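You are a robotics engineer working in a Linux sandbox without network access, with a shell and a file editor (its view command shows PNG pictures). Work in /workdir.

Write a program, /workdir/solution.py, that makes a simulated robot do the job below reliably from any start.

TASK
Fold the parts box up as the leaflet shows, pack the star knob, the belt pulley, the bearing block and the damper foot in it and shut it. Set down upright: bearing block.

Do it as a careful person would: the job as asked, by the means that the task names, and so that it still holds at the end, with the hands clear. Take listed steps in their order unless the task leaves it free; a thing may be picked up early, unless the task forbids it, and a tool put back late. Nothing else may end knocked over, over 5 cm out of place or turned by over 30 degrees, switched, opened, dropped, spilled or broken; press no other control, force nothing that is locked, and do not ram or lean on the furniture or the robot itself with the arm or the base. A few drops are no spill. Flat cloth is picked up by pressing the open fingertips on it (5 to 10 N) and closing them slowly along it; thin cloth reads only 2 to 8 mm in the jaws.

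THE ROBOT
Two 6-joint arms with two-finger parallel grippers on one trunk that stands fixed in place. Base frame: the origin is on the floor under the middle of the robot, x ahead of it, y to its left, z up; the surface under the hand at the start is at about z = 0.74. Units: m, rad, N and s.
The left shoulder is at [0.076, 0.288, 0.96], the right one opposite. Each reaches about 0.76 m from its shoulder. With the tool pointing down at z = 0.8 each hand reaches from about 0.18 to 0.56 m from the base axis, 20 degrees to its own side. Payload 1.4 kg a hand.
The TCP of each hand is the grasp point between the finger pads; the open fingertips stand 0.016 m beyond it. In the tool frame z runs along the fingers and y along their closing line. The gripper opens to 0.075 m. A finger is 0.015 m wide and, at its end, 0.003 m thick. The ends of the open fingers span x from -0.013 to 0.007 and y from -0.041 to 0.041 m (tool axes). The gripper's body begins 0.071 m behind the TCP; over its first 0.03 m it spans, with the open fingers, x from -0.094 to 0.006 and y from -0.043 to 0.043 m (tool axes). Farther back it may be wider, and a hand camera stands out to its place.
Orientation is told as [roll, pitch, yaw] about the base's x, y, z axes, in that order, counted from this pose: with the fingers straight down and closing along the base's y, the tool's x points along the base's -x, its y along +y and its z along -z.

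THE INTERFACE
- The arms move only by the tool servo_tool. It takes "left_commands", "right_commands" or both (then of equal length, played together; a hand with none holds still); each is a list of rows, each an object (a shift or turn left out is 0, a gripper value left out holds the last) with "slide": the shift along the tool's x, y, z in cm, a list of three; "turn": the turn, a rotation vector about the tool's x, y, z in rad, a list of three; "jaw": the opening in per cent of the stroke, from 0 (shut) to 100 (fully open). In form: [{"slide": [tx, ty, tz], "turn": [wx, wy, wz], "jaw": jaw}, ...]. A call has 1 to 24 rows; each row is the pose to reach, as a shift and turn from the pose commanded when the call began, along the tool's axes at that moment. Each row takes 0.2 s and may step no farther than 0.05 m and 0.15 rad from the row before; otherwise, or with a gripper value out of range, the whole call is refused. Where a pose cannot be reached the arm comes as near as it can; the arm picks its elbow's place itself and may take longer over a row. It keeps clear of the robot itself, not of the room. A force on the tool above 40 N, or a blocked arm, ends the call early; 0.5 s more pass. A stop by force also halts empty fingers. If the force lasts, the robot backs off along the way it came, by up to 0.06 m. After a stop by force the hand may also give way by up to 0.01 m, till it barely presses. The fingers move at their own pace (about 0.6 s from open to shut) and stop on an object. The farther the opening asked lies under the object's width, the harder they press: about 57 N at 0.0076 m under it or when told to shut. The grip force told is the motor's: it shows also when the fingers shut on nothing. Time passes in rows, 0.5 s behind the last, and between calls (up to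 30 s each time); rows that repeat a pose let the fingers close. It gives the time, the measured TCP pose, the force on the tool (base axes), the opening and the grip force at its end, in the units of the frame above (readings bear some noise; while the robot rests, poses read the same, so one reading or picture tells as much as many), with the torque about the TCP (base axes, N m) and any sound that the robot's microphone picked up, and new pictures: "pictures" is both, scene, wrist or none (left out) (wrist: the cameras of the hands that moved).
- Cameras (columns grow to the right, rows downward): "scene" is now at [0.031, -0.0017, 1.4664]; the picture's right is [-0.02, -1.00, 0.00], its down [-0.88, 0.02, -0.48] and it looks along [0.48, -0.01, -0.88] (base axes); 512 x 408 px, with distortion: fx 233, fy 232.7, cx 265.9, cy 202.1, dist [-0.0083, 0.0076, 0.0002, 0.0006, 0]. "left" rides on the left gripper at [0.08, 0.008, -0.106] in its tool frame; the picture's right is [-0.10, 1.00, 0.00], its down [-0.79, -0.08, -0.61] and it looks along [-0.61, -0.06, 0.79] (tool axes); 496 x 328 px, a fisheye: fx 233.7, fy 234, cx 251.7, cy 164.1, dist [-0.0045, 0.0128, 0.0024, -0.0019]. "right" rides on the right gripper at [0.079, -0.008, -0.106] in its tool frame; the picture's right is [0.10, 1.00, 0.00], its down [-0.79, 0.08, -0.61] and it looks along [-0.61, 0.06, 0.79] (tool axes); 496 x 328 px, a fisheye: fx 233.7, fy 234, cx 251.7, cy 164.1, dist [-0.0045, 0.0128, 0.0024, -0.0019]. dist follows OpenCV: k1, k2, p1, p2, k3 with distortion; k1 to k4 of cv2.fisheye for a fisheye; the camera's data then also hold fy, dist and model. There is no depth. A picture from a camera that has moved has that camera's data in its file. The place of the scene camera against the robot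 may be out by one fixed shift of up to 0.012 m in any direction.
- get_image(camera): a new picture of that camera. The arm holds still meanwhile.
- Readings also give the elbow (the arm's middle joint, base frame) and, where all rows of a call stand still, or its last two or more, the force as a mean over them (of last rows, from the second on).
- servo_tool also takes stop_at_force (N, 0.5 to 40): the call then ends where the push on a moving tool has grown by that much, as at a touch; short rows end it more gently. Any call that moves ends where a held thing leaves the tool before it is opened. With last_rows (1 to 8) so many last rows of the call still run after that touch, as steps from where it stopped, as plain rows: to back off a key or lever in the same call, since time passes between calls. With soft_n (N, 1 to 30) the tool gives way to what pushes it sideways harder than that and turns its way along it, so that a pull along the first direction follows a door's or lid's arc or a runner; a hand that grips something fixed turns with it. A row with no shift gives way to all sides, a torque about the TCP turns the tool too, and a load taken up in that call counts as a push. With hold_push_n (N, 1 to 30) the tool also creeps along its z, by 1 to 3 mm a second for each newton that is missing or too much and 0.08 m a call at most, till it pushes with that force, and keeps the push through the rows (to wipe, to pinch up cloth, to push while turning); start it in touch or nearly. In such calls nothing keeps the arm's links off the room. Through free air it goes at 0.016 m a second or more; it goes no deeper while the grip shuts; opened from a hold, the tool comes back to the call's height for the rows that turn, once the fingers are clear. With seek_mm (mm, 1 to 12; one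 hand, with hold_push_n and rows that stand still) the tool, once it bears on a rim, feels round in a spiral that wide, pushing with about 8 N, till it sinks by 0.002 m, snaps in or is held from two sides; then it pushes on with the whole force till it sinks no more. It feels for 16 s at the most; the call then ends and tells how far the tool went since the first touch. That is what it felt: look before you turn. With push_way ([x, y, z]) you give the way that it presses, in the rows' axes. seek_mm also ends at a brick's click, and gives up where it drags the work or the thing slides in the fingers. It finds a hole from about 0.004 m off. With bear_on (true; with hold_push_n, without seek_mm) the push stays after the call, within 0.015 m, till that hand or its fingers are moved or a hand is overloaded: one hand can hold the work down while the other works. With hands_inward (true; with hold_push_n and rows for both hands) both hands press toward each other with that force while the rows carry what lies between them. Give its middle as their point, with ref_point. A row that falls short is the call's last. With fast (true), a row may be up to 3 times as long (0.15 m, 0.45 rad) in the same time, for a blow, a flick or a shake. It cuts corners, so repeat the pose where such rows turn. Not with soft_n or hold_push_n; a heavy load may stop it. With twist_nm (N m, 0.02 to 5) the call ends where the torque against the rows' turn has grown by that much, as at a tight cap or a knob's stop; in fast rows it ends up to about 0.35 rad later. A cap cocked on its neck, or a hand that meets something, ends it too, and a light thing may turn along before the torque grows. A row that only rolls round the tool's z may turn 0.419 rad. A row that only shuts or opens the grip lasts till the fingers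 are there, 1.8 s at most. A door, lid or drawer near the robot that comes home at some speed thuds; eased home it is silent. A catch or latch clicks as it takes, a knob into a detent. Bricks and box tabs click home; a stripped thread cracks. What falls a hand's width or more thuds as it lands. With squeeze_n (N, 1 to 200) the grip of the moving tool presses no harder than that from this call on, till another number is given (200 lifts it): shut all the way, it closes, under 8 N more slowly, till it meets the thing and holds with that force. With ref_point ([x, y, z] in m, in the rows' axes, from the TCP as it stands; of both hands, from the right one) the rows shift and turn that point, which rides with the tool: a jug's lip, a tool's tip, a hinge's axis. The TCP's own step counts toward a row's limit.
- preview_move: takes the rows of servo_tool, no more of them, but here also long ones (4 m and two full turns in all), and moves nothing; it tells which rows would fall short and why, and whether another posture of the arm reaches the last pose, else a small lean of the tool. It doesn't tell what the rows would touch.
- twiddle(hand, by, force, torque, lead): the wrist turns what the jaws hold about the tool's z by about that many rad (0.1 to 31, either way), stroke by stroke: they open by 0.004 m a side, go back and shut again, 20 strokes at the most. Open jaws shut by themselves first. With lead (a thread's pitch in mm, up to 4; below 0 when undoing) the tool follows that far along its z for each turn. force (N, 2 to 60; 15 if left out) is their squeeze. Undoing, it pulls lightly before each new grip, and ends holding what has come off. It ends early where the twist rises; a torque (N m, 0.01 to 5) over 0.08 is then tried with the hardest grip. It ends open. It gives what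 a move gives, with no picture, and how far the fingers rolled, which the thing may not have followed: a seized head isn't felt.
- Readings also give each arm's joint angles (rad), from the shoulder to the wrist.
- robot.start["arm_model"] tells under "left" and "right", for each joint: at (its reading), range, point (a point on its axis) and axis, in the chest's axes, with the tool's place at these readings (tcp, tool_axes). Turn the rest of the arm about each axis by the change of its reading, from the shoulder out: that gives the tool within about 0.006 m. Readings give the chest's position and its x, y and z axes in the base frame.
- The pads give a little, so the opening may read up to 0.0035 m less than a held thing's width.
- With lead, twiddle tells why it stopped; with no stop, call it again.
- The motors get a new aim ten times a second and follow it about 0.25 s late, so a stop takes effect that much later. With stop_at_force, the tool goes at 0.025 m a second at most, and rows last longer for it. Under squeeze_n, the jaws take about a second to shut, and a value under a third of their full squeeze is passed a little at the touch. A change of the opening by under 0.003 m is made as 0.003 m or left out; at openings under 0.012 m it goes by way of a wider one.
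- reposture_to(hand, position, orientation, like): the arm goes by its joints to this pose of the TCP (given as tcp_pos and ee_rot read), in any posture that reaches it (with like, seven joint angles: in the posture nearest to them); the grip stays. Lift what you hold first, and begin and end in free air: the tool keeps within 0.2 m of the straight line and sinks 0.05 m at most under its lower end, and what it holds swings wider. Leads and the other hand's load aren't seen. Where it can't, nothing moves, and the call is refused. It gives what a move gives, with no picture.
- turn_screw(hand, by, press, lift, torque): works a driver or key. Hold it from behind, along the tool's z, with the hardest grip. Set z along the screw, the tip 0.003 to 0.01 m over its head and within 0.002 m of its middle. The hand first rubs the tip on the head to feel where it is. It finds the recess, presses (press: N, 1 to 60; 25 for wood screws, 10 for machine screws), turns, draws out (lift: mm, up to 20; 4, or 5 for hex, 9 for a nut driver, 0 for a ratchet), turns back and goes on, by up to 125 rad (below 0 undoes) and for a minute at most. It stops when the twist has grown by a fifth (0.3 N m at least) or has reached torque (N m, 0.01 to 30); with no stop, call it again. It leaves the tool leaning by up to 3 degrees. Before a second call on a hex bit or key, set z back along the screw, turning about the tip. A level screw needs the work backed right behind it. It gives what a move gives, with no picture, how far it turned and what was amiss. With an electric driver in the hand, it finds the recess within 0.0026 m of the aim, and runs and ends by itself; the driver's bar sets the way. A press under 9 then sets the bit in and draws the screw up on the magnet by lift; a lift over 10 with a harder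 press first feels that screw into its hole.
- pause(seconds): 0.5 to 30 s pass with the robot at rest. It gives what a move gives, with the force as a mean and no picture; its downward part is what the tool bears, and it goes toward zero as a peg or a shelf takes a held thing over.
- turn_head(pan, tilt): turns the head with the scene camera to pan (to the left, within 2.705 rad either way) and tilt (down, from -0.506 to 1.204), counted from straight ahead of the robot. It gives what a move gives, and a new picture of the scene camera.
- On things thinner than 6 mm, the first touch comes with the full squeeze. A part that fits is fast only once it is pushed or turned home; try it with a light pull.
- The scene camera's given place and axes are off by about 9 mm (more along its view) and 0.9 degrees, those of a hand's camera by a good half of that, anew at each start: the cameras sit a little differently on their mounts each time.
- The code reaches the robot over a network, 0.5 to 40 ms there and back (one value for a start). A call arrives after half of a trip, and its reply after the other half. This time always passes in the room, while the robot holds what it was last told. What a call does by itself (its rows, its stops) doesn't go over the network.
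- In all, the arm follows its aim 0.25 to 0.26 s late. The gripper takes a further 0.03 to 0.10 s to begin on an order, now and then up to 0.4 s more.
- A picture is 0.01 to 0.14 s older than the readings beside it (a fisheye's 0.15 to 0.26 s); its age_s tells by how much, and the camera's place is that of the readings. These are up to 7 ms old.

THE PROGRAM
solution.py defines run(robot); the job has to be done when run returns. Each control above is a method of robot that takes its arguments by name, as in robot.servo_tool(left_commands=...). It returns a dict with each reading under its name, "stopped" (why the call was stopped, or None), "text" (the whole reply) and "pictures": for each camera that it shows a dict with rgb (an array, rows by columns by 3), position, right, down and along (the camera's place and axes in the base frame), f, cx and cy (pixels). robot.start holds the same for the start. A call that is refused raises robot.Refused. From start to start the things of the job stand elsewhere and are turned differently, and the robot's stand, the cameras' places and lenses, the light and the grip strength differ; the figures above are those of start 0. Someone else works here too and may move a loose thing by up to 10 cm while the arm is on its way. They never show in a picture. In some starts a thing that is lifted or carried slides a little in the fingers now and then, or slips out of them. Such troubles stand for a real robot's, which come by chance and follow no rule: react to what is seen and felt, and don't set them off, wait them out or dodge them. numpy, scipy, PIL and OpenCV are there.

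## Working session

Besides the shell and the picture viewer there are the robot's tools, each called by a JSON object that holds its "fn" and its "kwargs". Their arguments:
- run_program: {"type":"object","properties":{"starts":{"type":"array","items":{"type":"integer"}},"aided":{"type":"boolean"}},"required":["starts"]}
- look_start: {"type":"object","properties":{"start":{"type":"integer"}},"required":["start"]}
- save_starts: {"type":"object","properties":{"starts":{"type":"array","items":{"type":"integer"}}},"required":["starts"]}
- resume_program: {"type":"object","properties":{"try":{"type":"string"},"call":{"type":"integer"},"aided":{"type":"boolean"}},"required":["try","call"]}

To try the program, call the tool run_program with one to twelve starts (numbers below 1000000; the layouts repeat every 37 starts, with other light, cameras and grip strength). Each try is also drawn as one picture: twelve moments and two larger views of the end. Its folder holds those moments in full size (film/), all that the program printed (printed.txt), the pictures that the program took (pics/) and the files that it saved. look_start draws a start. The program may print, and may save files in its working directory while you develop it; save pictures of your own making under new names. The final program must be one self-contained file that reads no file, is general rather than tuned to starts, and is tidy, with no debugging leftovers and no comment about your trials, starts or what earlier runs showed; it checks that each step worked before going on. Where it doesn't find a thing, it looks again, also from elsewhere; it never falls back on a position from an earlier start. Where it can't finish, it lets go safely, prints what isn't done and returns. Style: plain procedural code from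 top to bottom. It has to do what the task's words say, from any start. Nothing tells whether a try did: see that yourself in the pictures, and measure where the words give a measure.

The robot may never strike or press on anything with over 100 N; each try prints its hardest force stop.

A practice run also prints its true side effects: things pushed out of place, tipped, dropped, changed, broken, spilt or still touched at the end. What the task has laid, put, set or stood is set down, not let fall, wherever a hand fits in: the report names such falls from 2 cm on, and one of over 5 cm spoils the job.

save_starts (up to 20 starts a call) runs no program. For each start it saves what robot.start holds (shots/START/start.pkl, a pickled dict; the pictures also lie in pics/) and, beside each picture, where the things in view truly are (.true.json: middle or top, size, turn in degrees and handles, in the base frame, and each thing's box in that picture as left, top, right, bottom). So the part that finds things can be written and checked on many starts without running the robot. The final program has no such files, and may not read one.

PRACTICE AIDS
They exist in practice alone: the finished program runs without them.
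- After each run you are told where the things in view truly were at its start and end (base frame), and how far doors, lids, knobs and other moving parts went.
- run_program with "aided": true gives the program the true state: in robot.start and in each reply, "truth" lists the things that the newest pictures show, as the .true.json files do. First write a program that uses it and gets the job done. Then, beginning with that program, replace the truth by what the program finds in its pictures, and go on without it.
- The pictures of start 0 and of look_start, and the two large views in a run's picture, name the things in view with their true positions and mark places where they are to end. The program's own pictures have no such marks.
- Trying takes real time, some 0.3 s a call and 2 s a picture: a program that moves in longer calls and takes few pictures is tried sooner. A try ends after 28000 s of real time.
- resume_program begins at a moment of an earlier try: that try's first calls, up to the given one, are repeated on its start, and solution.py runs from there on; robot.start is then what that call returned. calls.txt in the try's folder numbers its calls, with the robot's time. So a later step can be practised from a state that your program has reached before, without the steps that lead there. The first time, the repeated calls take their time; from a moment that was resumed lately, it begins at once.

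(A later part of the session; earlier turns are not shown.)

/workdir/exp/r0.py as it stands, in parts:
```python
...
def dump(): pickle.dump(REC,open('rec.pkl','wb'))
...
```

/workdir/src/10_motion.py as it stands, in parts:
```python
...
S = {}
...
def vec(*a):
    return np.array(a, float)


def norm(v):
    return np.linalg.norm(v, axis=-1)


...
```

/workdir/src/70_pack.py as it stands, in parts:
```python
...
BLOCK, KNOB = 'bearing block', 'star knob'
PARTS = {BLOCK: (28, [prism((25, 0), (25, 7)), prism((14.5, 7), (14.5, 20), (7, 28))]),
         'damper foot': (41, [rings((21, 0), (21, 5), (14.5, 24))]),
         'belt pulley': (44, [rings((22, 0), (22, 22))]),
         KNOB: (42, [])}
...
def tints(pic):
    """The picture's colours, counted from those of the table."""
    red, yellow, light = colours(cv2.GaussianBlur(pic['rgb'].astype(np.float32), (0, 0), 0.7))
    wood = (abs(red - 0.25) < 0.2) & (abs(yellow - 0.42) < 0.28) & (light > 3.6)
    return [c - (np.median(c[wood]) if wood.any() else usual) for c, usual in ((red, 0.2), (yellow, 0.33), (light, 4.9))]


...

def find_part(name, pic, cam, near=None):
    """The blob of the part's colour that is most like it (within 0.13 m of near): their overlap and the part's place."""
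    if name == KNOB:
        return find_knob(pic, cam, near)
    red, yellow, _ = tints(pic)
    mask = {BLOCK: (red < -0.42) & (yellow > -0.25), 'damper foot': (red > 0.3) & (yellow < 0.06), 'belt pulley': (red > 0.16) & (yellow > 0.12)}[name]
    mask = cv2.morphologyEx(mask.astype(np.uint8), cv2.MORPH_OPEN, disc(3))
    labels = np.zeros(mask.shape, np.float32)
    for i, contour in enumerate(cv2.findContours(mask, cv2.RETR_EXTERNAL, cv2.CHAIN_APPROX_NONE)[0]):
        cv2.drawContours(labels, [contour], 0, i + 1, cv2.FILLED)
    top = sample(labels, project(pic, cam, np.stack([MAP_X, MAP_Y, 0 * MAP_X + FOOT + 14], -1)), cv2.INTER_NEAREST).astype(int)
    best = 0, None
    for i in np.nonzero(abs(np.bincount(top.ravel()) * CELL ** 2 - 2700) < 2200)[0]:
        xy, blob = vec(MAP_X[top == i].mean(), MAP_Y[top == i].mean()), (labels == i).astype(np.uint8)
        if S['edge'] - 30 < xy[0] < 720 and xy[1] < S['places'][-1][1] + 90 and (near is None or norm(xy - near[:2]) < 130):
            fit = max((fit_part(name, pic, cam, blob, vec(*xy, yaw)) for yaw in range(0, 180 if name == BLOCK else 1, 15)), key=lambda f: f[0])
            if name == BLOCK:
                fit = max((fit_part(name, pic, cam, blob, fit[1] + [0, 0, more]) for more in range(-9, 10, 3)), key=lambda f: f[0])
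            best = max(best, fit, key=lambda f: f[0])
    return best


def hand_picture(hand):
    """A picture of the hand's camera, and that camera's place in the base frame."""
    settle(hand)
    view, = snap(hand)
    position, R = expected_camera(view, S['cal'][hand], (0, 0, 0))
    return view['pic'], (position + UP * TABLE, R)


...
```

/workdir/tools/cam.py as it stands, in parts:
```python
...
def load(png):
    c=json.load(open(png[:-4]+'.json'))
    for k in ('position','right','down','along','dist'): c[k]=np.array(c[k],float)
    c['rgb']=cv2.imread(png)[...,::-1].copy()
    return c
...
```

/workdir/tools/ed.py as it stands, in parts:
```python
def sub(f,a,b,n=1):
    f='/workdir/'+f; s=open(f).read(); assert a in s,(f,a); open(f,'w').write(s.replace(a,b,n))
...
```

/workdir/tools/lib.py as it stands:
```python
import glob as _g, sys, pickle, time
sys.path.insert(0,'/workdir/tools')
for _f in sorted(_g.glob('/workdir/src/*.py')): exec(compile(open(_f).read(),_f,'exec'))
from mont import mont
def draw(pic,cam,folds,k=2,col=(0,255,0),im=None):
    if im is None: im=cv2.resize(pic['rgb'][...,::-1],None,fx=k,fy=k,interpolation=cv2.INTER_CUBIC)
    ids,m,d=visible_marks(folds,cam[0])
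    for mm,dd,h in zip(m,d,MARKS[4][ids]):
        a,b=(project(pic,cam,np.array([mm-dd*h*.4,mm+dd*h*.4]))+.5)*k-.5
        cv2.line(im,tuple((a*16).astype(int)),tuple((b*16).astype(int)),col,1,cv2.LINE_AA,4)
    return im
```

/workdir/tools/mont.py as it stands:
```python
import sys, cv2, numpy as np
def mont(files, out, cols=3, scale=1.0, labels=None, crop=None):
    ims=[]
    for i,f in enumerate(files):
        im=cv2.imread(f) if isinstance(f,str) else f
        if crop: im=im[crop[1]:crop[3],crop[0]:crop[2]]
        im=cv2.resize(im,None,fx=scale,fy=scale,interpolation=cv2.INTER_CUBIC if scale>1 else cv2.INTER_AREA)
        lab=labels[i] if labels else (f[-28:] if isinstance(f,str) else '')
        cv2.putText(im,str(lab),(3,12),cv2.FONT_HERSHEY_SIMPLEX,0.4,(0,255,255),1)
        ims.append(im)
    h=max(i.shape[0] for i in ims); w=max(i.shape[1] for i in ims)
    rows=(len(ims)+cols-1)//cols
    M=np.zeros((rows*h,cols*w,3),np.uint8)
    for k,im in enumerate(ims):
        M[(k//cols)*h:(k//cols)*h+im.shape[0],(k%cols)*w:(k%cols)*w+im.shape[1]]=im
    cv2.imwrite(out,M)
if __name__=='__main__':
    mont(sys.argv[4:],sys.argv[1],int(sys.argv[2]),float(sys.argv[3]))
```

```bash
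cd /workdir && cat src/10_motion.py src/50_hands.py
```

```text
import re
from itertools import permutations

import numpy as np
import cv2
from numpy.lib.stride_tricks import sliding_window_view
from scipy.ndimage import gaussian_filter1d, maximum_filter1d
from scipy.optimize import least_squares
from scipy.spatial.transform import Rotation as Rot

SIDE = {'left': 1, 'right': -1}
OTHER = {'left': 'right', 'right': 'left'}
SHOULDER = {'left': np.array([60.0, 300, 960]), 'right': np.array([60.0, -300, 960])}
TABLE = 740.0
DOWN = np.diag([-1.0, 1.0, -1.0])
LIMITS = np.array([[-2.583, 3.019], [-1.535, 2.059], [0.035, 3.054], [-1.535, 1.535], [0.035, 3.106], [-2.059, 2.059]])
STIFFNESS = np.array([270.0, 330, 280, 20, 22, 10])
FRICTION = np.radians([0.05, 0.2, 0.12, 0.25, 0.29, 0.29])
NO_LOAD = np.zeros(6)
STAY = (None, None, None, None)
S = {}


class Trouble(Exception):
    """A step could not be brought about."""


class Halted(Trouble):
    """The robot ended a move early."""


# ---------------------------------------------------------------- geometry

def vec(*a):
    return np.array(a, float)


def norm(v):
    return np.linalg.norm(v, axis=-1)


def unit(v):
    return np.asarray(v, float) / norm(v)[..., None]


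def grid(*axes):
    return np.stack(np.meshgrid(*axes), -1).reshape(-1, len(axes))


def sin(a):
    return np.sin(np.radians(a))


def cos(a):
    return np.cos(np.radians(a))


def wrap(a):
    return (a + 180) % 360 - 180


def rx(a):
    return np.array([[1, 0, 0], [0, cos(a), -sin(a)], [0, sin(a), cos(a)]])


def ry(a):
    return np.array([[cos(a), 0, sin(a)], [0, 1, 0], [-sin(a), 0, cos(a)]])


def rz(a):
    return np.array([[cos(a), -sin(a), 0], [sin(a), cos(a), 0], [0, 0, 1]])


def turn(v):
    return cv2.Rodrigues(np.asarray(v, float))[0]


def turn_of(R):
    return Rot.from_matrix(R).as_rotvec()


# ---------------------------------------------------------------- arms

def pose_for(hand, q):
    """Tool pose for joint angles (rad)."""
    s, d = SIDE[hand], np.degrees(q)
    base, pitch = rz(-s * d[0]), d[1] + d[2] + d[3]
    wrist = vec(20, 0, 0) + ry(d[1]) @ vec(0, 0, 264) + ry(d[1] + d[2]) @ vec(-60, 0, 245) + ry(pitch) @ vec(0, 0, 74)
    R = base @ ry(pitch) @ rx(s * (90 - d[4])) @ rz(-s * d[5])
    return SHOULDER[hand] + base @ wrist + R @ vec(44, 0, 166.3), R


def joints_for(hand, p, R):
    """Joint angles for a tool pose, and their least distance from a limit (below 0: out of reach)."""
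    s = SIDE[hand]
    w = p - R @ vec(44, 0, 166.3) - SHOULDER[hand]
    az = np.arctan2(w[1], w[0])
    L = rz(-np.degrees(az)) @ R
    z = L[:, 2]
    ph = np.arctan2(z[0], z[2]) % (2 * np.pi)
    a, b = np.hypot(w[0], w[1]) - 20 - 74 * np.sin(ph), w[2] - 74 * np.cos(ph)
    l1, l2, d = 264, np.hypot(245, 60), np.hypot(a, b)
    e = np.arccos(np.clip((d * d - l1 * l1 - l2 * l2) / (2 * l1 * l2), -1, 1))
    q2 = np.arctan2(a, b) - np.arctan2(l2 * np.sin(e), l1 + l2 * np.cos(e))
    q3 = e + np.arctan2(60, 245)
    x0 = vec(np.cos(ph), 0, -np.sin(ph))
    q = vec(-s * az, q2, q3, ph - q2 - q3, np.arccos(np.clip(-s * z[1], -1, 1)), s * np.arctan2(L[:, 1] @ x0, L[:, 0] @ x0))
    return q, min((q - LIMITS[:, 0]).min(), (LIMITS[:, 1] - q).min(), (l1 + l2 - d) / 170)


def true_pose(hand, q, cal):
    """Where the tool really is when the motors read q; cal holds joint offsets and a shift of the arm's foot."""
    p, R = pose_for(hand, q + np.radians(cal[:6]))
    return p + cal[6:9], R


def motor_joints(hand, p, R):
    """What the motors have to read so that the tool really is at p, R, and the least distance from a limit."""
    cal = S['cal'][hand]
    q, room = joints_for(hand, p - cal[6:9], R)
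    q = q - np.radians(cal[:6])
    return q, min((q - LIMITS[:, 0]).min(), (LIMITS[:, 1] - q).min(), room + 0.05)


def give(hand, q, load):
    """How far the soft joints yield when the tool exerts a load (force in N, torque about the TCP in N mm)."""
    if not load.any():
        return np.zeros(6)
    p, R = pose_for(hand, q)
    moved = [pose_for(hand, q + step) for step in np.eye(6) * 1e-4]
    return vec(*[np.r_[a - p, (A @ R.T)[[2, 0, 1], [1, 2, 0]]] @ load for a, A in moved]) * 10 / STIFFNESS


def call(name, **args):
    try:
        reply = getattr(S['robot'], name)(**args)
    except S['robot'].Refused as refusal:
        raise Halted('a move was refused: %s' % refusal)
    if 'left_tcp_pos' in reply:
        S['read'] = reply
    S['reply'] = reply
    S['heard'] += str(reply.get('heard') or '')
    return reply


def read_pose(hand):
    r = S['read']
    return vec(*r[hand + '_tcp_pos']) * 1000, Rot.from_euler('xyz', r[hand + '_ee_rot']).as_matrix() @ DOWN


def read_joints(hand):
    return joints_for(hand, *read_pose(hand))[0]


def where(hand):
    return true_pose(hand, read_joints(hand), S['cal'][hand])


def aim(hand):
    return true_pose(hand, S['aim'][hand], S['cal'][hand])


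def gap(hand):
    return S['read'][hand + '_finger_gap'] * 1000


def force(hand):
    return vec(*S['read'][hand + '_wrist_force'])


def rest_at(hand, q):
    S['aim'][hand], S['sent'][hand], S['load'][hand], S['trim'][hand] = q, pose_for(hand, q), np.zeros(6), np.zeros(6)


def begin(robot):
    S.clear()
    S.update(robot=robot, reply=robot.start, read=robot.start, views=[], places=[], folds={}, measured={}, fast=set(), heard='')
    S.update({key: {} for key in ('aim', 'sent', 'load', 'trim', 'lag', 'jaw', 'cal', 'tips')})
    for hand in SIDE:
        rest_at(hand, read_joints(hand))
        S['jaw'][hand], S['cal'][hand], S['tips'][hand], S['lag'][hand] = gap(hand), np.zeros(15), [], np.zeros(6)
    for hand in SIDE:
        anchor(hand)


def anchor(hand):
    """In free air: command the hand's aim outright, so that later shifts count from a known pose."""
    q = S['aim'][hand]
    p, R = pose_for(hand, q)
    call('reposture_to', hand=hand, position=(p / 1000).tolist(), orientation=Rot.from_matrix(R @ DOWN).as_euler('xyz').tolist())
    rest_at(hand, q)


def command(hand, p, R, opening, load):
    """The pose to send so that the tool, in spite of friction and softness, is at p, R and exerts the load."""
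    q = motor_joints(hand, p, R)[0]
    S['lag'][hand] = np.clip(S['lag'][hand] + q - S['aim'][hand], -FRICTION, FRICTION)
    S['aim'][hand], S['jaw'][hand], S['load'][hand] = q, opening, load
    return (*pose_for(hand, q + give(hand, q, load) + S['lag'][hand] + S['trim'][hand]), opening)


def move(left=None, right=None, step=30, **options):
    """Play lists of poses (position, rotation, opening, load; None: unchanged); pose i of both lists is reached together."""
    ways = {h: w for h, w in (('left', left), ('right', right)) if w}
    rows = {h: [] for h in ways}
    last = {h: (*aim(h), S['jaw'][h], S['load'][h]) for h in ways}
    for i in range(max(len(w) for w in ways.values())):
        goal = {h: [old if new is None else new for new, old in zip(w[min(i, len(w) - 1)], last[h])] for h, w in ways.items()}
        n = 1
        for h in ways:
            (p0, R0, _, f0), (p1, R1, _, f1) = last[h], goal[h]
            far, angle, load = norm(p1 - p0), norm(turn_of(R0.T @ R1)), norm(f1[:3] - f0[:3])
            n = max(n, int(np.ceil(max(far / step, (far + 5 * load) / 42, (angle + 0.015 * load) / 0.125) - 1e-3)))
        for h in ways:
            (p0, R0, j0, f0), (p1, R1, j1, f1) = last[h], goal[h]
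            w = turn_of(R0.T @ R1)
            rows[h] += [(p0 + (p1 - p0) * t, R0 @ turn(w * t), j0 + (j1 - j0) * t, f0 + (f1 - f0) * t) for t in np.arange(1, n + 1) / n]
        last = goal
    for first in range(0, len(next(iter(rows.values()))), 24):
        args = dict(options)
        for h in ways:
            p0, R0 = S['sent'][h]
            part = [command(h, *row) for row in rows[h][first:first + 24]]
            args[h + '_commands'] = [{'slide': (R0.T @ (p - p0) / 10).tolist(), 'turn': turn_of(R0.T @ R).tolist(),
                                      'jaw': float(np.clip(j / 0.75, 0, 100))} for p, R, j in part]
            S['sent'][h] = part[-1][:2]
        reply = call('servo_tool', **args)
        if reply['stopped'] or 'hand out of reach' in reply['text']:
            rest = {h: [(*aim(h), S['jaw'][h], S['load'][h])] for h in SIDE}
            for h in SIDE:
                if reply['stopped'] or h + ' hand out of reach' in reply['text']:
                    rest_at(h, read_joints(h))
            S['adrift'] = True
            let_slip = re.search(r'row (\d+).*left the tool', reply['stopped'] or '')
            if S.get('carrying') or not let_slip:
                raise Halted(reply['stopped'] or 'a pose was out of reach')
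            return move(**{**rest, **{h: rows[h][first + int(let_slip[1]) - 1:] or rows[h][-1:] for h in ways}}, step=step, **options)


def go(hand, *way, **options):
    move(**{hand: list(way)}, **options)


def settle(*hands, **options):
    """In free air: take out what the joints still lack of their aim."""
    for hand in hands:
        S['trim'][hand] = np.clip(S['trim'][hand] + S['aim'][hand] - read_joints(hand), -0.015, 0.015)
    move(**{hand: [STAY] for hand in hands}, **options)


# ---------------------------------------------------------------- hands at the box
# A pose is (position, rotation, opening, load). Turns R are told in the box frame, counted from straight down:
# rz(90) has the camera toward the front, rx(+) tilts the hand toward the front and ry(+) toward the right.

HAND = {1: 'right', -1: 'left'}
MIRROR = np.diag([-1.0, 1.0, 1.0])
FINGER = np.array([(6 - u * (13 + h), v * (2.6 + 0.27 * h), 16 - h)
                   for h in np.arange(0, 72, 1.5) for u in np.linspace(0, 1, 8) for v in (0, 1)])
BODY = np.array([(x, y, z) for x in (-97, 10) for y in (-62, 62) for z in (-50, -95)] + [(102, 0, -100), (102, 0, -132), (0, 45, 10), (0, -45, 10)])


def here():
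    return box_frame(S['places'][-1])


def sided(s, R):
    """A turn for the right hand (s = 1), or its mirror image for the left one (s = -1)."""
    return R if s > 0 else MIRROR @ R @ MIRROR @ rz(180)


def lean(toward, by, yaw):
    return rz(toward) @ ry(by) @ rz(yaw - toward)


def blend(R0, R1, share):
    return R0 @ turn(turn_of(R0.T @ R1) * np.clip(share, 0, 1))


def corner(R, y=0):
    """The lower corner of a fingertip."""
    return min(((6, y, 16), (-7, y, 16)), key=lambda at: (R @ DOWN @ at)[2])


def pose(point, R, at=(0, 0, 16), jaw=None, push=(0, 0, 0)):
    """The pose that has the tool's point `at` on a point of the box frame and pushes there."""
    c, B = here()
    R, F = B @ R @ DOWN, B @ vec(*push)
    return c + B @ vec(*point) - R @ vec(*at), R, jaw, np.r_[F, np.cross(R @ vec(*at), F)]


def shifted(p, by, jaw=None):
    """A pose moved along the box's axes, without its load."""
    return p[0] + here()[1] @ vec(*by), p[1], p[2] if jaw is None else jaw, NO_LOAD


def backed(p, by, jaw=None):
    """A pose drawn back along the fingers, without its load."""
    return p[0] - p[1][:, 2] * by, p[1], p[2] if jaw is None else jaw, NO_LOAD


def pitched(p, angle, up=0):
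    """A pose carried along when the box is tipped forward about its front crease."""
    c, B = here()
    pivot, W = c + B @ vec(0, -72, 0), B @ rx(angle) @ B.T
    return pivot + W @ (p[0] - pivot) + UP * up, W @ p[1], p[2], p[3]


def spot(name, folds, x, y, z=0):
    R, t = frames(folds)[name]
    return t + R @ vec(x, y, z)


def finger_points(opening, fingers=(-1, 1)):
    return np.vstack([(FINGER + [0, opening / 2, 0]) * [1, s, 1] for s in fingers])


def against(name, folds, at, R, opening=0, finger=0, push=0, off=0):
    """The pose at which a finger (0: both) just bears on a panel's outer face, with its tip over the point `at` of the blank."""
    Rp, t = frames(folds)[name]
    tip = vec(0, finger * opening / 2, 16)
    points = (finger_points(opening, [finger] if finger else [-1, 1]) - tip) @ (R @ DOWN).T @ Rp + vec(*at, 0)
    outline = np.array(PANELS[name][3], float)[[0, 1, 10, 11] if name == 'inner' else slice(None)]
    way, d = unit(np.roll(outline, -1, 0) - outline), points[:, None, :2] - outline
    depth = points[(way[:, 0] * d[..., 1] - way[:, 1] * d[..., 0] > 0).all(1), 2].max()
    return pose(t + Rp @ vec(*at, -depth - off), R, tip, opening, Rp[:, 2] * push)


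def pinch(name, folds, at, heading, flip, opening=0):
    """The pose that has a panel between the pads, the fingers pointing along it in the direction heading of the blank."""
    Rp, t = frames(folds)[name]
    z, y = vec(cos(heading), sin(heading), 0), UP * flip
    return pose(t + Rp @ vec(*at, 1.5), Rp @ np.stack([np.cross(y, z), y, z], 1) @ DOWN, (0, 0, 0), opening)


def two_tips(a, b, push_a, push_b, pitch):
    """The pose with one fingertip on a and the other on b, each pushing, and the camera toward the front."""
    c, B = here()
    y, opening = unit(b - a), norm(b - a)
    z = unit(np.cross(y, vec(0, cos(pitch), sin(pitch))))
    R = B @ np.stack([np.cross(y, z), y, z], 1)
    load = sum(np.r_[B @ F, np.cross(R @ vec(0, s * opening / 2, 16), B @ F)] for F, s in ((push_a, -1), (push_b, 1)))
    return c + B @ (a + b) / 2 - R[:, 2] * 16, R, opening, load


def on_map(layer, points):
    return sample(layer, (points[..., 1::-1] - [MAP_Y[0, 0], MAP_X[0, 0]]) / CELL, edge=cv2.BORDER_REPLICATE)


def room(hand, poses):
    """How far the arm stays from its limits (rad) and the hand from the robot's plate, its shoulder and the leaflet's stand (dm)."""
    joints, margins = zip(*[motor_joints(hand, *p[:2]) for p in poses])
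    body = np.array([p + BODY @ R.T for p, R in (pose_for(hand, q) for q in joints)])
    plate = norm(body - np.clip(body, [-300, -500, 785], [163, 500, 862])).min() - 8
    shoulder = norm((body - SHOULDER[hand])[..., :2]).min() - 85
    stand = on_map(S['stand'], body - (body[..., 2:] - TABLE) * [0.55, 0, 0]).min() if 'stand' in S else 99
    return min(*margins, plate / 100, shoulder / 100, stand / 100)


def easiest(hand, choices, poses_for):
    """The first choice that leaves the arm ample room at all its poses, or else the one that leaves the most."""
    return max(choices, key=lambda choice: min(room(hand, poses_for(choice)), 0.25))


def jaws(squeeze=40, **openings):
    """Open or shut the fingers where the hands stand."""
    move(**{hand: [(None, None, opening, None)] + [STAY] * 3 for hand, opening in openings.items()}, squeeze_n=squeeze)


def way_between(hand, start, goal, over):
    """Poses through free air: straight, or if need be by way of a height over the table, turning as the joints would."""
    (p0, R0), (p1, R1, opening) = start[:2], goal[:3]
    a, b = [easiest(hand, [vec(*p[:2], max(p[2], TABLE + over)) + unit(SHOULDER[hand] - p) * [k, k, 0] * (p[2] < TABLE + over) for k in (0, 10, 20)],
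                    lambda c: [(c, R)]) for p, R in ((p0, R0), (p1, R1))]
    qa, qb = motor_joints(hand, a, R0)[0], motor_joints(hand, b, R1)[0]
    across = []
    for t in (0.2, 0.4, 0.6, 0.8):
        (swung, R), straight = true_pose(hand, qa + (qb - qa) * t, S['cal'][hand]), a + (b - a) * t
        swung[2] = max(swung[2], straight[2])
        across.append(easiest(hand, [(straight + (swung - straight) * k, R, None, NO_LOAD) for k in (0, 0.5, 1)], lambda p: [p]))
    return [(a, R0, None, NO_LOAD), (a, R0, opening, NO_LOAD), *across, (b, R1, opening, NO_LOAD), (p1, R1, opening, NO_LOAD)]


def travel(over=0, **goals):
    move(**{hand: way_between(hand, aim(hand), goal, over) for hand, goal in goals.items()}, step=40)


def parked(hand):
    return vec(215, 470 * SIDE[hand], 960), rz(20 * SIDE[hand]) @ DOWN, None, NO_LOAD


def park(*hands):
    """Draw the hands back beside the robot; by the joints, where the direct way is barred."""
    try:
        travel(130, **{hand: parked(hand) for hand in hands})
    except Halted:
        let_go()
        for hand in hands:
            S['aim'][hand] = motor_joints(hand, *parked(hand)[:2])[0]
            anchor(hand)


def aside(hand):
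    """Out of the other hand's way, and not far."""
    return vec(330, S['places'][-1][1] * 0.6 + SIDE[hand] * 320, 930), DOWN, None, NO_LOAD
```

```bash
cd /workdir && cat tools/ld.py; ls runs | tail -15; grep -n -E "see |plan " runs/130_start137/trace.txt | head -60; echo; grep -n -E "see |plan " runs/130_start138/trace.txt | head -40
```

```text
exec(open('/workdir/tools/lib.py').read())
def recs(lo=80,hi=999):
    out=[]
    for f in sorted(_g.glob('/workdir/runs/*/rec.pkl')):
        n=f.split('/')[3]
        if lo<=int(n[:3])<=hi:
            out+=[{**r,'run':n} for r in pickle.load(open(f,'rb')) if 'views' in r and 'before' in r and 'parts box' in r['truth']]
    return out
INV={v:k for k,v in MINE.items()}
129_start126
129_start127
129_start128
129_start129
129_start130
130_start131
130_start132
130_start133
130_start134
130_start135
130_start136
130_start137
130_start138
130_start139
130_start140
234:237 see bearing block 0.65 [8.  9.9] -26
235:237 see damper foot 0.75 [5.8 8.7] 
236:237 see belt pulley 0.57 [1.1 7.3] 
237:237 see star knob 1.00 [0.6 8.2] 
241:240 see damper foot 0.96 [ 3.6 -4.3] 
245:243 see damper foot 0.96 [ 3.1 -6.6] 
249:246 see damper foot 0.93 [ 4.8 -7.5] 
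252:248 plan damper foot [ 27.   3. 315.  20.  15.  20.] [('damper foot', 'left', 36)]
266:260 see damper foot 0.79 [ 9.5 -1.2] 
270:263 see star knob 1.00 [ 3.2 -4.1] 
274:266 see star knob 1.00 [ 4.3 -2.8] 
278:269 see star knob 0.93 [ 3.8 -5.2] 
281:271 plan star knob [ 24.   3. 345.  28.  15.  28.] [('star knob', 'left', 28)]
295:283 see star knob 1.00 [ 1.1 -1.2] 
299:286 see bearing block 0.95 [ 4.4 -7. ] 1
303:289 see bearing block 0.96 [ 3.4 -5.4] 1
307:292 see bearing block 0.91 [ 3.9 -4.6] 1
310:294 plan bearing block [ 32.   0. 333.  36.  45.  36.] [('bearing block', 'left', 36)]
324:306 see bearing block 0.73 [ 4.1 -4.8] 11
328:309 see belt pulley 0.92 [ 1.8 -2.7] 
332:312 see belt pulley 0.92 [ 1.7 -2.8] 
336:315 see belt pulley 0.94 [ 2.4 -2.4] 
339:317 plan belt pulley [34.  0. 15. 36. 30. 36.] [('belt pulley', 'left', 36)]
353:329 see belt pulley 0.69 [ 84.1 -90.6] 
364:339 see belt pulley 0.51 [-6.7  0.6] 
368:342 see belt pulley 0.42 [16.9 12.2] 
372:345 see belt pulley 0.98 [ 2.8 -1. ] 
377:349 see belt pulley 0.67 [ 78.2 -90.2] 
381:352 see belt pulley 0.57 [13.6  8.9] 
385:355 see belt pulley 0.99 [ 3.  -0.9] 
386:355 plan belt pulley [  0.   0. 345.  36.  30.  36.] [('belt pulley', 'left', 36)]
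397:365 see belt pulley 0.50 [-7.9 -0.4] 
401:368 see belt pulley 0.41 [17.5 13. ] 
405:371 see belt pulley 0.97 [ 3.  -1.4] 
410:375 see belt pulley 0.64 [ 79.1 -89.1] 
414:378 see belt pulley 0.63 [18.3 13.8] 
418:381 see belt pulley 0.96 [ 1.5 -1.1] 
419:381 plan belt pulley [  0.   0. 345.  36.  30.  36.] [('belt pulley', 'left', 36)]
430:391 see belt pulley 0.49 [-7.9 -0.1] 
434:394 see belt pulley 0.42 [16.1 11. ] 
438:397 see belt pulley 0.97 [ 2.9 -1. ] 
443:401 see belt pulley 0.63 [ 79.9 -88.5] 
447:404 see belt pulley 0.59 [14.6  9.2] 
451:407 see belt pulley 0.95 [ 1.6 -0.8] 
452:407 plan belt pulley [  0.   0. 345.  36.  30.  36.] [('belt pulley', 'left', 36)]
463:417 see belt pulley 0.59 [ 9.2 12.1] 
467:420 see belt pulley 0.81 [ 4.  -5.4] 
471:423 see belt pulley 0.66 [ 83.9 -89.2] 
475:426 see belt pulley 0.72 [11.7 11.2] 
479:429 see belt pulley 0.91 [ 2.9 -2.9] 
483:432 see belt pulley 0.93 [ 2.7 -0.2] 
487:435 see belt pulley 0.93 [2.1 0.1] 
490:437 plan belt pulley [ 18.   0. 285.  28.  30.  28.] [('belt pulley', 'left', 20)]
504:449 see belt pulley 0.70 [5.4 4.3] 

246:249 see bearing block 0.89 [-2.9  4.7] 0
247:249 see damper foot 0.89 [-1.7  5.6] 
248:249 see belt pulley 0.81 [-1.9  5. ] 
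249:249 see star knob 1.00 [-2.9  5.5] 
253:252 see belt pulley 0.97 [-7.9 -2.3] 
257:255 see belt pulley 0.98 [-8.4 -0.8] 
261:258 see belt pulley 0.98 [-8.5 -0.8] 
264:260 plan belt pulley [ 35.   2. 120. -20. 315. -20.] [('belt pulley', 'right', -20)]
279:273 see belt pulley 0.92 [0.  4.8] 
283:276 see damper foot 0.96 [-6.  -2.2] 
288:280 see damper foot 0.88 [-2.1 -9.5] 
292:283 see damper foot 0.86 [ -6.5 -13.4] 
296:286 see damper foot 0.77 [ -5.9 -19.6] 
299:288 plan damper foot [ 36.   0. 315.  36.  30.  36.] [('damper foot', 'left', 36)]
313:300 see damper foot 0.56 [13.4  6.7] 
318:304 see star knob 1.00 [-11.4  -1.3] 
322:307 see star knob 1.00 [-10.2  -2.3] 
326:310 see star knob 1.00 [-10.8  -2.5] 
329:312 plan star knob [ 40.   3. 345.  12.  45.  12.] [('star knob', 'right', 12)]
343:324 see star knob 1.00 [0.  3.1] 
347:327 see bearing block 0.97 [-11.1  -0.4] 0
351:330 see bearing block 0.97 [-11.4   1.5] 0
355:333 see bearing block 0.97 [-11.6   0.6] 0
358:335 plan bearing block [38.  1.  0. 20.  0. 20.] [('bearing block', 'right', 12)]
372:347 see bearing block 0.92 [0.7 0.3] 1
```

```bash
cd /workdir && cat tools/lib.py | head -30; cat > tools/q1.py <<'E'
exec(open('/workdir/tools/ld.py').read())
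from PIL import Image
R=pickle.load(open('/workdir/runs/130_start137/rec.pkl','rb'))
ims=[r['pic']['rgb'] for r in R if r['tag']=='part' and r['calls'] in (329,339,342,345,349,352)]
print([i.shape for i in ims])
W=Image.new('RGB',(512*3,410*2))
for k,i in enumerate(ims[:6]): W.paste(Image.fromarray(i),((k%3)*512,(k//3)*410))
W.save('/workdir/v/q1.png')
E
python tools/q1.py
```

```text
import glob as _g, sys, pickle, time
sys.path.insert(0,'/workdir/tools')
for _f in sorted(_g.glob('/workdir/src/*.py')): exec(compile(open(_f).read(),_f,'exec'))
from mont import mont
def draw(pic,cam,folds,k=2,col=(0,255,0),im=None):
    if im is None: im=cv2.resize(pic['rgb'][...,::-1],None,fx=k,fy=k,interpolation=cv2.INTER_CUBIC)
    ids,m,d=visible_marks(folds,cam[0])
    for mm,dd,h in zip(m,d,MARKS[4][ids]):
        a,b=(project(pic,cam,np.array([mm-dd*h*.4,mm+dd*h*.4]))+.5)*k-.5
        cv2.line(im,tuple((a*16).astype(int)),tuple((b*16).astype(int)),col,1,cv2.LINE_AA,4)
    return im
[(328, 496, 3), (408, 512, 3), (328, 496, 3), (328, 496, 3), (328, 496, 3), (328, 496, 3)]
```

View /workdir/v/q1.png

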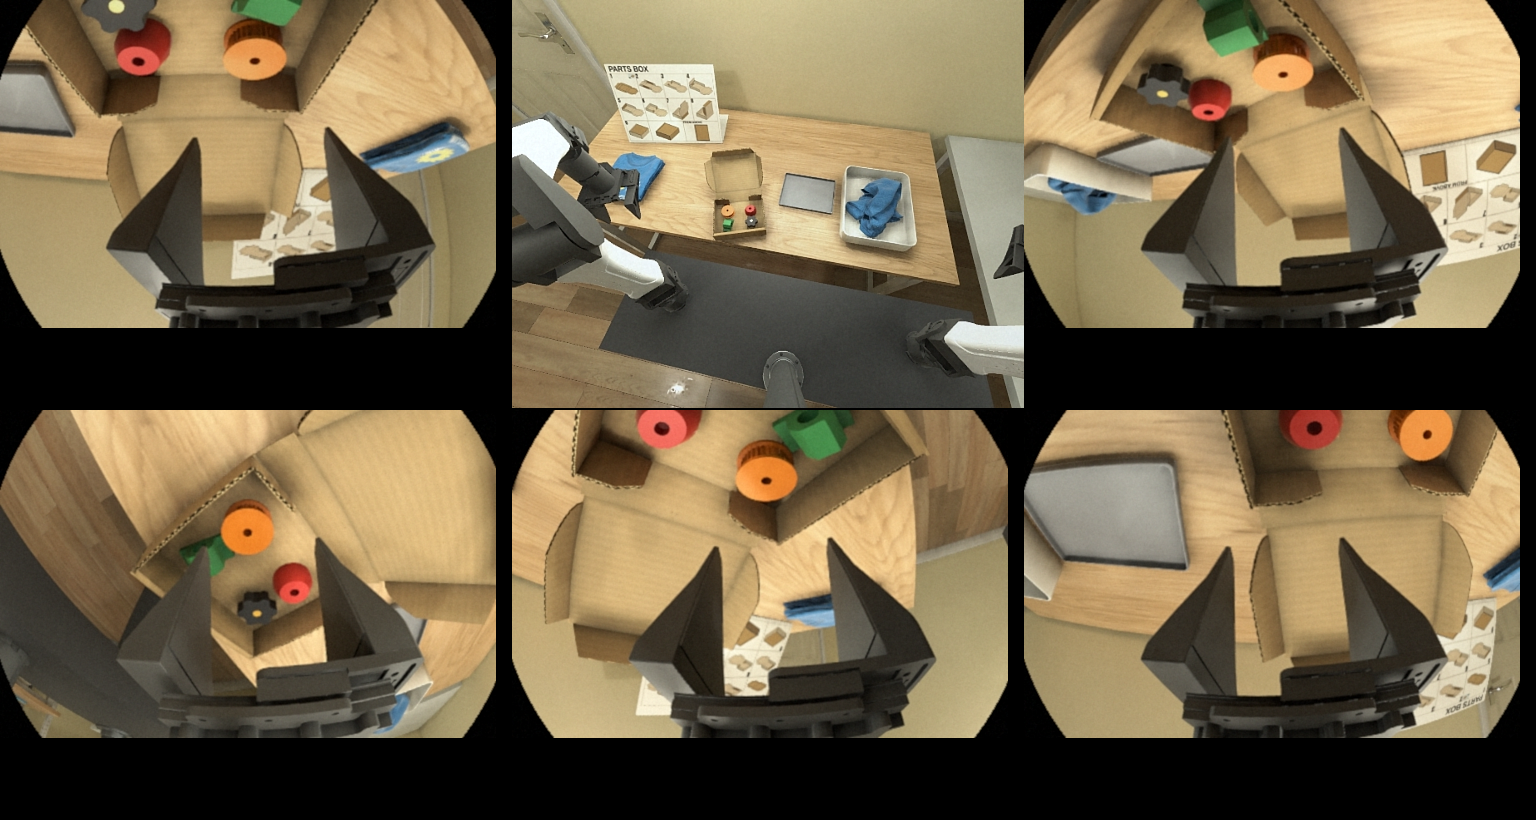

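```bash
cd /workdir && grep -n "def colours" -A8 src/20_vision.py; cat > tools/q2.py <<'E'
exec(open('/workdir/tools/ld.py').read())
from PIL import Image
R=pickle.load(open('/workdir/runs/130_start137/rec.pkl','rb'))
rs=[r for r in R if r['tag']=='part' and r['calls'] in (329,342,352)]
W=Image.new('RGB',(496*3,328*3))
for k,r in enumerate(rs):
    red,yel,light=tints(r['pic'])
    W.paste(Image.fromarray((((red>0.16)&(yel>0.12))*255).astype(np.uint8)),(k*496,0))
    W.paste(Image.fromarray(np.clip(red*300+64,0,255).astype(np.uint8)),(k*496,328))
    W.paste(Image.fromarray(np.clip(yel*200+64,0,255).astype(np.uint8)),(k*496,656))
    if k==0:
        for n,(x,y) in dict(top=(245,50),side=(255,28),earL=(130,95),earR=(270,95),damper=(140,35)).items(): print(n,[round(float(c[y-2:y+3,x-2:x+3].mean()),2) for c in (red,yel,light)])
W.save('/workdir/v/q1.png')
E
python tools/q2.py
```

```text
top [0.26, 0.27, 0.0]
side [0.62, 1.26, -1.81]
earL [0.23, 0.28, -1.12]
earR [0.19, 0.18, -0.92]
damper [1.16, 0.02, -1.65]
```

View /workdir/v/q1.png

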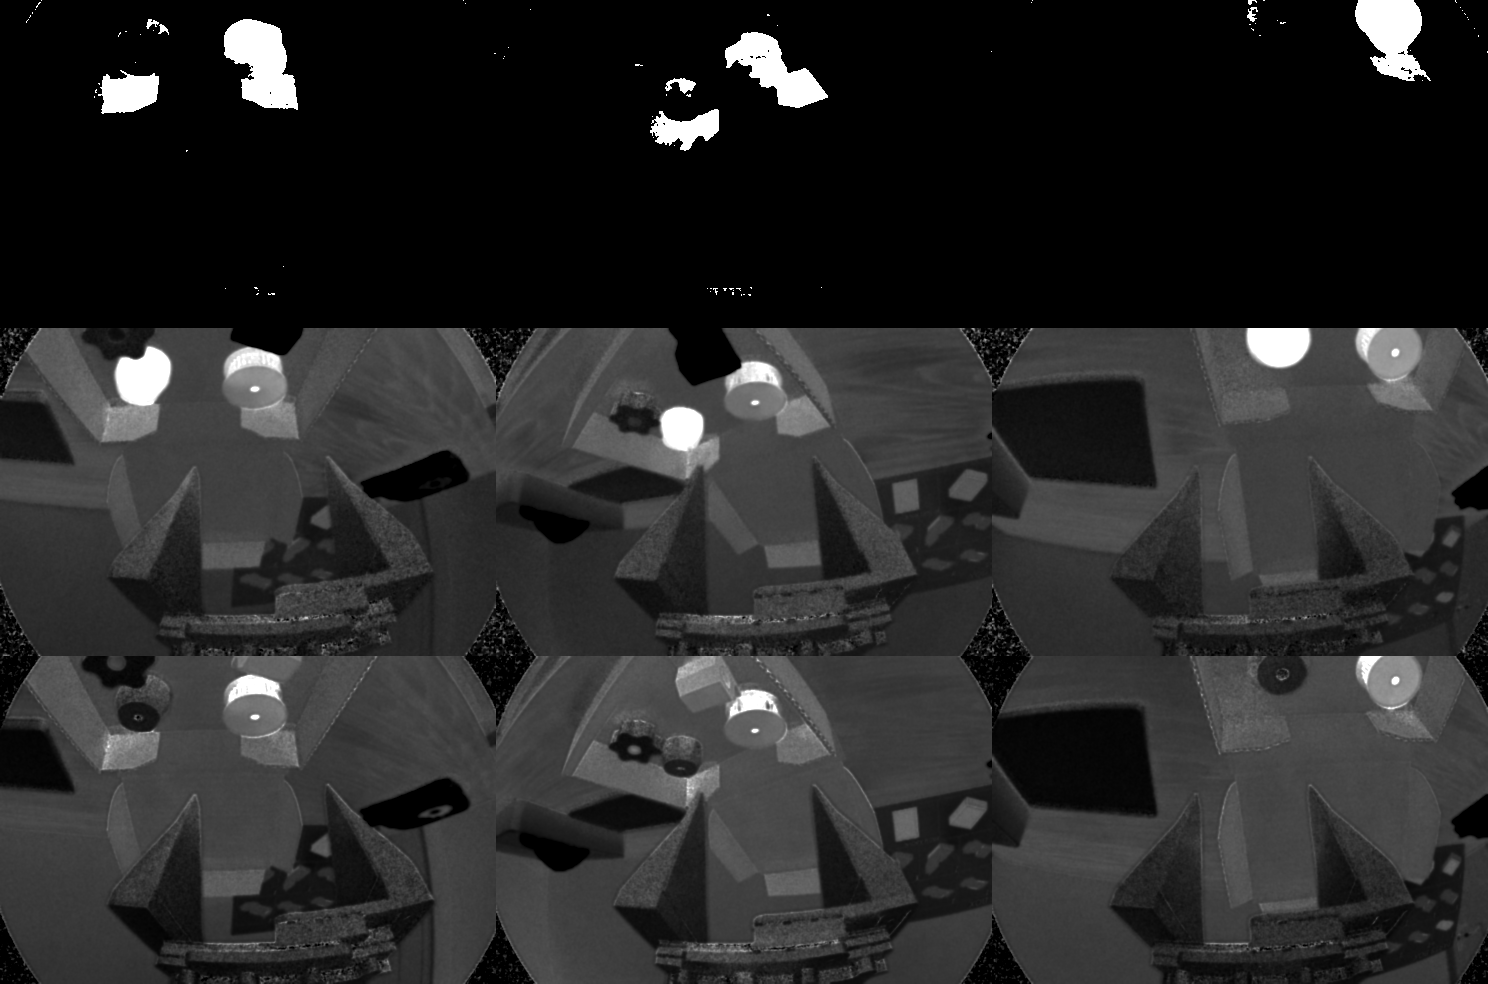

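```bash
cd /workdir && grep -n "colours" -A6 src/20_vision.py | head -20; cat > tools/q3.py <<'E'
exec(open('/workdir/tools/ld.py').read())
from multiprocessing import Pool
SRC=open('/workdir/src/70_pack.py').read()
OLD="(red > 0.16) & (yellow > 0.12)"
VAR={'old':OLD,
 'a':"(red + 0.12 * np.minimum(light, 0) > 0.14) & (yellow + 0.1 * np.minimum(light, 0) > 0.12)",
 'b':"(red + yellow + 0.35 * np.minimum(light, 0) > 0.28) & (red > 0.13) & (yellow > 0.12)",
 'c':"(red + yellow + 0.45 * np.minimum(light, 0) > 0.28) & (red > 0.11) & (yellow > 0.12)",
 'd':"(red + yellow + 0.45 * np.minimum(light, 0) > 0.22) & (red > 0.1) & (yellow > 0.1)",
 'e':"(red + yellow + 0.3 * np.minimum(light, 0) > 0.24) & (red > 0.1) & (yellow > 0.1)"}
body=SRC[SRC.index('def find_part('):SRC.index('def hand_picture(')].replace('red, yellow, _ =','red, yellow, light =')
def one(f):
    R=pickle.load(open(f,'rb')); out=[]; st=None
    for r in R:
        if 'state' in r: st=r['state']
        if r['tag']=='part' and r['name']=='belt pulley' and r['truth'] and st and 'err' in st:
            S.clear(); S.update(st); row=[]
            for k,v in VAR.items():
                g=dict(globals()); exec(body.replace(OLD,v),g)
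                o,p=g['find_part'](r['name'],r['pic'],r['cam'],r['near'])
                row.append((o,999 if p is None else norm(p[:2]-vec(*r['truth']['centre'][:2])*1000-st['err'][:2])))
            out.append((f.split('/')[3],r['calls'],r['pic']['rgb'].shape[0]==408,row))
    return out
fs=[f for f in sorted(_g.glob('/workdir/runs/*/rec.pkl')) if int(f.split('/')[3][:3])>=104]
with Pool(8) as P: A=sum(P.map(one,fs),[])
pickle.dump(A,open('/tmp/q3.pkl','wb'))
for scene in (True,False):
    X=np.array([a[3] for a in A if a[2]==scene]); print('scene',scene,len(X))
    for i,k in enumerate(VAR): print(k,'overlap pct',np.percentile(X[:,i,0],[0,2,5,10,25,50]).round(2).tolist(),'err>18:',(X[:,i,1]>18).sum(),'low',(X[:,i,0]<(.45 if scene else .7)).sum())
E
nproc; time python tools/q3.py
```

```text
2
scene True 96
old overlap pct [0.0, 0.48, 0.56, 0.66, 0.7, 0.73] err>18: 1 low 2
a overlap pct [0.0, 0.55, 0.62, 0.66, 0.68, 0.72] err>18: 1 low 2
b overlap pct [0.0, 0.54, 0.6, 0.67, 0.69, 0.72] err>18: 1 low 2
c overlap pct [0.0, 0.52, 0.58, 0.65, 0.68, 0.72] err>18: 1 low 2
d overlap pct [0.46, 0.56, 0.67, 0.7, 0.71, 0.75] err>18: 0 low 0
e overlap pct [0.46, 0.57, 0.67, 0.71, 0.72, 0.76] err>18: 0 low 0
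scene False 253
old overlap pct [0.0, 0.57, 0.68, 0.82, 0.92, 0.95] err>18: 10 low 15
a overlap pct [0.0, 0.83, 0.88, 0.91, 0.93, 0.95] err>18: 1 low 2
b overlap pct [0.0, 0.85, 0.89, 0.91, 0.93, 0.95] err>18: 1 low 1
c overlap pct [0.0, 0.84, 0.88, 0.91, 0.93, 0.95] err>18: 1 low 1
d overlap pct [0.0, 0.85, 0.89, 0.91, 0.93, 0.95] err>18: 1 low 1
e overlap pct [0.0, 0.84, 0.89, 0.91, 0.93, 0.95] err>18: 1 low 2
real	0m17.980s
user	0m22.343s
sys	0m9.969s
```

```bash
cd /workdir && cat > /tmp/e.py <<'E'
exec(open('/workdir/tools/ed.py').read())
sub('70_pack','''    red, yellow, _ = tints(pic)
    mask = {BLOCK: (red < -0.42) & (yellow > -0.25), 'damper foot': (red > 0.3) & (yellow < 0.06), 'belt pulley': (red > 0.16) & (yellow > 0.12)}[name]
''','''    red, yellow, light = tints(pic)
    mask = {BLOCK: (red < -0.42) & (yellow > -0.25), 'damper foot': (red > 0.3) & (yellow < 0.06),
            'belt pulley': (red > 0.1) & (yellow > 0.1) & (red + yellow + 0.45 * np.minimum(light, 0) > 0.22)}[name]
''')
E
cat tools/ed.py; python /tmp/e.py; cat > tools/q4.py <<'E'
exec(open('/workdir/tools/ld.py').read())
from multiprocessing import Pool
def one(f):
    R=pickle.load(open(f,'rb')); out=[]; st=None; seen=set()
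    known={n:[vec(*r['truth']['centre'][:2])*1000 for r in R if r['tag']=='part' and r['name']==n and r['truth']] for n in PARTS}
    for r in R:
        if 'state' in r: st=r['state']
        if r['tag']=='part' and st and 'err' in st and r['calls'] not in seen:
            seen.add(r['calls']); S.clear(); S.update(st)
            for n in PARTS:
                if not known[n]: continue
                o,p=find_part(n,r['pic'],r['cam'])
                if o>(0.55 if n==KNOB else 0.4):
                    d=min(norm(p[:2]-k-st['err'][:2]) for k in known[n])
                    out.append((f.split('/')[3],r['calls'],n,round(float(o),2),round(float(d)),r['name']))
    return out
fs=[f for f in sorted(_g.glob('/workdir/runs/*/rec.pkl')) if int(f.split('/')[3][:3])>=118]
with Pool(2) as P: A=sum(P.map(one,fs),[])
print(len(A))
for a in A:
    if a[4]>28: print(a)
E
time python tools/q4.py
```

```text
def sub(f,a,b,n=1):
    f='/workdir/'+f; s=open(f).read(); assert a in s,(f,a); open(f,'w').write(s.replace(a,b,n))
def between(f,a,b,new):
    f='/workdir/'+f; s=open(f).read(); i=s.index(a); j=s.index(b,i+1) if b else len(s); open(f,'w').write(s[:i]+new+s[j:])
2087
('118_start100', 305, 'belt pulley', 0.5, 133, 'bearing block')
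('118_start107', 272, 'bearing block', 0.42, 32, 'belt pulley')
('118_start99', 318, 'belt pulley', 0.46, 108, 'damper foot')
('122_start102', 293, 'belt pulley', 0.43, 70, 'damper foot')
('122_start106', 313, 'belt pulley', 0.53, 106, 'bearing block')
('122_start106', 316, 'belt pulley', 0.45, 113, 'bearing block')
('124_start115', 291, 'belt pulley', 0.44, 129, 'damper foot')
('124_start115', 294, 'belt pulley', 0.55, 133, 'damper foot')
('124_start116', 273, 'belt pulley', 0.4, 104, 'damper foot')
('124_start116', 319, 'belt pulley', 0.44, 94, 'bearing block')
('129_start126', 294, 'star knob', 0.57, 53, 'damper foot')
('130_start131', 293, 'belt pulley', 0.58, 44, 'bearing block')
('130_start131', 296, 'belt pulley', 0.64, 40, 'bearing block')
('130_start131', 317, 'belt pulley', 0.75, 45, 'star knob')
('130_start136', 275, 'belt pulley', 0.65, 112, 'star knob')
('130_start137', 329, 'belt pulley', 0.69, 121, 'belt pulley')
('130_start137', 349, 'belt pulley', 0.67, 117, 'belt pulley')
('130_start137', 375, 'belt pulley', 0.64, 116, 'belt pulley')
('130_start137', 401, 'belt pulley', 0.63, 116, 'belt pulley')
('130_start137', 423, 'belt pulley', 0.66, 120, 'belt pulley')
('130_start138', 286, 'star knob', 0.61, 43, 'damper foot')
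('130_start138', 310, 'damper foot', 0.53, 42, 'star knob')
('130_start138', 310, 'belt pulley', 0.57, 47, 'star knob')Traceback (most recent call last):
  File "/tmp/e.py", line 2, in <module>
    sub('70_pack','''    red, yellow, _ = tints(pic)
    ~~~^^^^^^^^^^^^^^^^^^^^^^^^^^^^^^^^^^^^^^^^^^^^^
        mask = {BLOCK: (red < -0.42) & (yellow > -0.25), 'damper foot': (red > 0.3) & (yellow < 0.06), 'belt pulley': (red > 0.16) & (yellow > 0.12)}[name]
        ^^^^^^^^^^^^^^^^^^^^^^^^^^^^^^^^^^^^^^^^^^^^^^^^^^^^^^^^^^^^^^^^^^^^^^^^^^^^^^^^^^^^^^^^^^^^^^^^^^^^^^^^^^^^^^^^^^^^^^^^^^^^^^^^^^^^^^^^^^^^^^^^^^^
    ...<2 lines>...
                'belt pulley': (red > 0.1) & (yellow > 0.1) & (red + yellow + 0.45 * np.minimum(light, 0) > 0.22)}[name]
                ^^^^^^^^^^^^^^^^^^^^^^^^^^^^^^^^^^^^^^^^^^^^^^^^^^^^^^^^^^^^^^^^^^^^^^^^^^^^^^^^^^^^^^^^^^^^^^^^^^^^^^^^
    ''')
    ^^^^
  File "<string>", line 2, in sub
FileNotFoundError: [Errno 2] No such file or directory: '/workdir/70_pack'

real	0m39.518s
user	0m58.126s
sys	0m9.554s
```

```bash
cd /workdir && sed -i "s#sub('70_pack'#sub('src/70_pack.py'#" /tmp/e.py && python /tmp/e.py && time python tools/q4.py
```

```text
2078
('118_start107', 272, 'bearing block', 0.42, 32, 'belt pulley')
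('122_start101', 360, 'belt pulley', 0.6, 43, 'bearing block')
('124_start115', 320, 'belt pulley', 0.68, 29, 'bearing block')
('129_start126', 294, 'star knob', 0.57, 53, 'damper foot')
('130_start136', 278, 'belt pulley', 0.71, 106, 'star knob')
('130_start138', 286, 'star knob', 0.61, 43, 'damper foot')
('130_start138', 310, 'damper foot', 0.53, 42, 'star knob')
real	0m37.439s
user	0m55.438s
sys	0m8.623s
```

```bash
cd /workdir && cat > tools/q2.py <<'E'
exec(open('/workdir/tools/ld.py').read())
from PIL import Image
W=Image.new('RGB',(496*3,328*2))
for k,(run,c) in enumerate((('130_start136',278),('122_start101',360),('124_start115',320))):
    r=[r for r in pickle.load(open(f'/workdir/runs/{run}/rec.pkl','rb')) if r['tag']=='part' and r['calls']==c][0]
    red,yel,light=tints(r['pic'])
    W.paste(Image.fromarray(r['pic']['rgb']),(k*496,0))
    W.paste(Image.fromarray((((red>0.1)&(yel>0.1)&(red+yel+.45*np.minimum(light,0)>.22))*255).astype(np.uint8)),(k*496,328))
W.save('/workdir/v/q1.png')
E
python tools/q2.py
```

```text
(no output)
```

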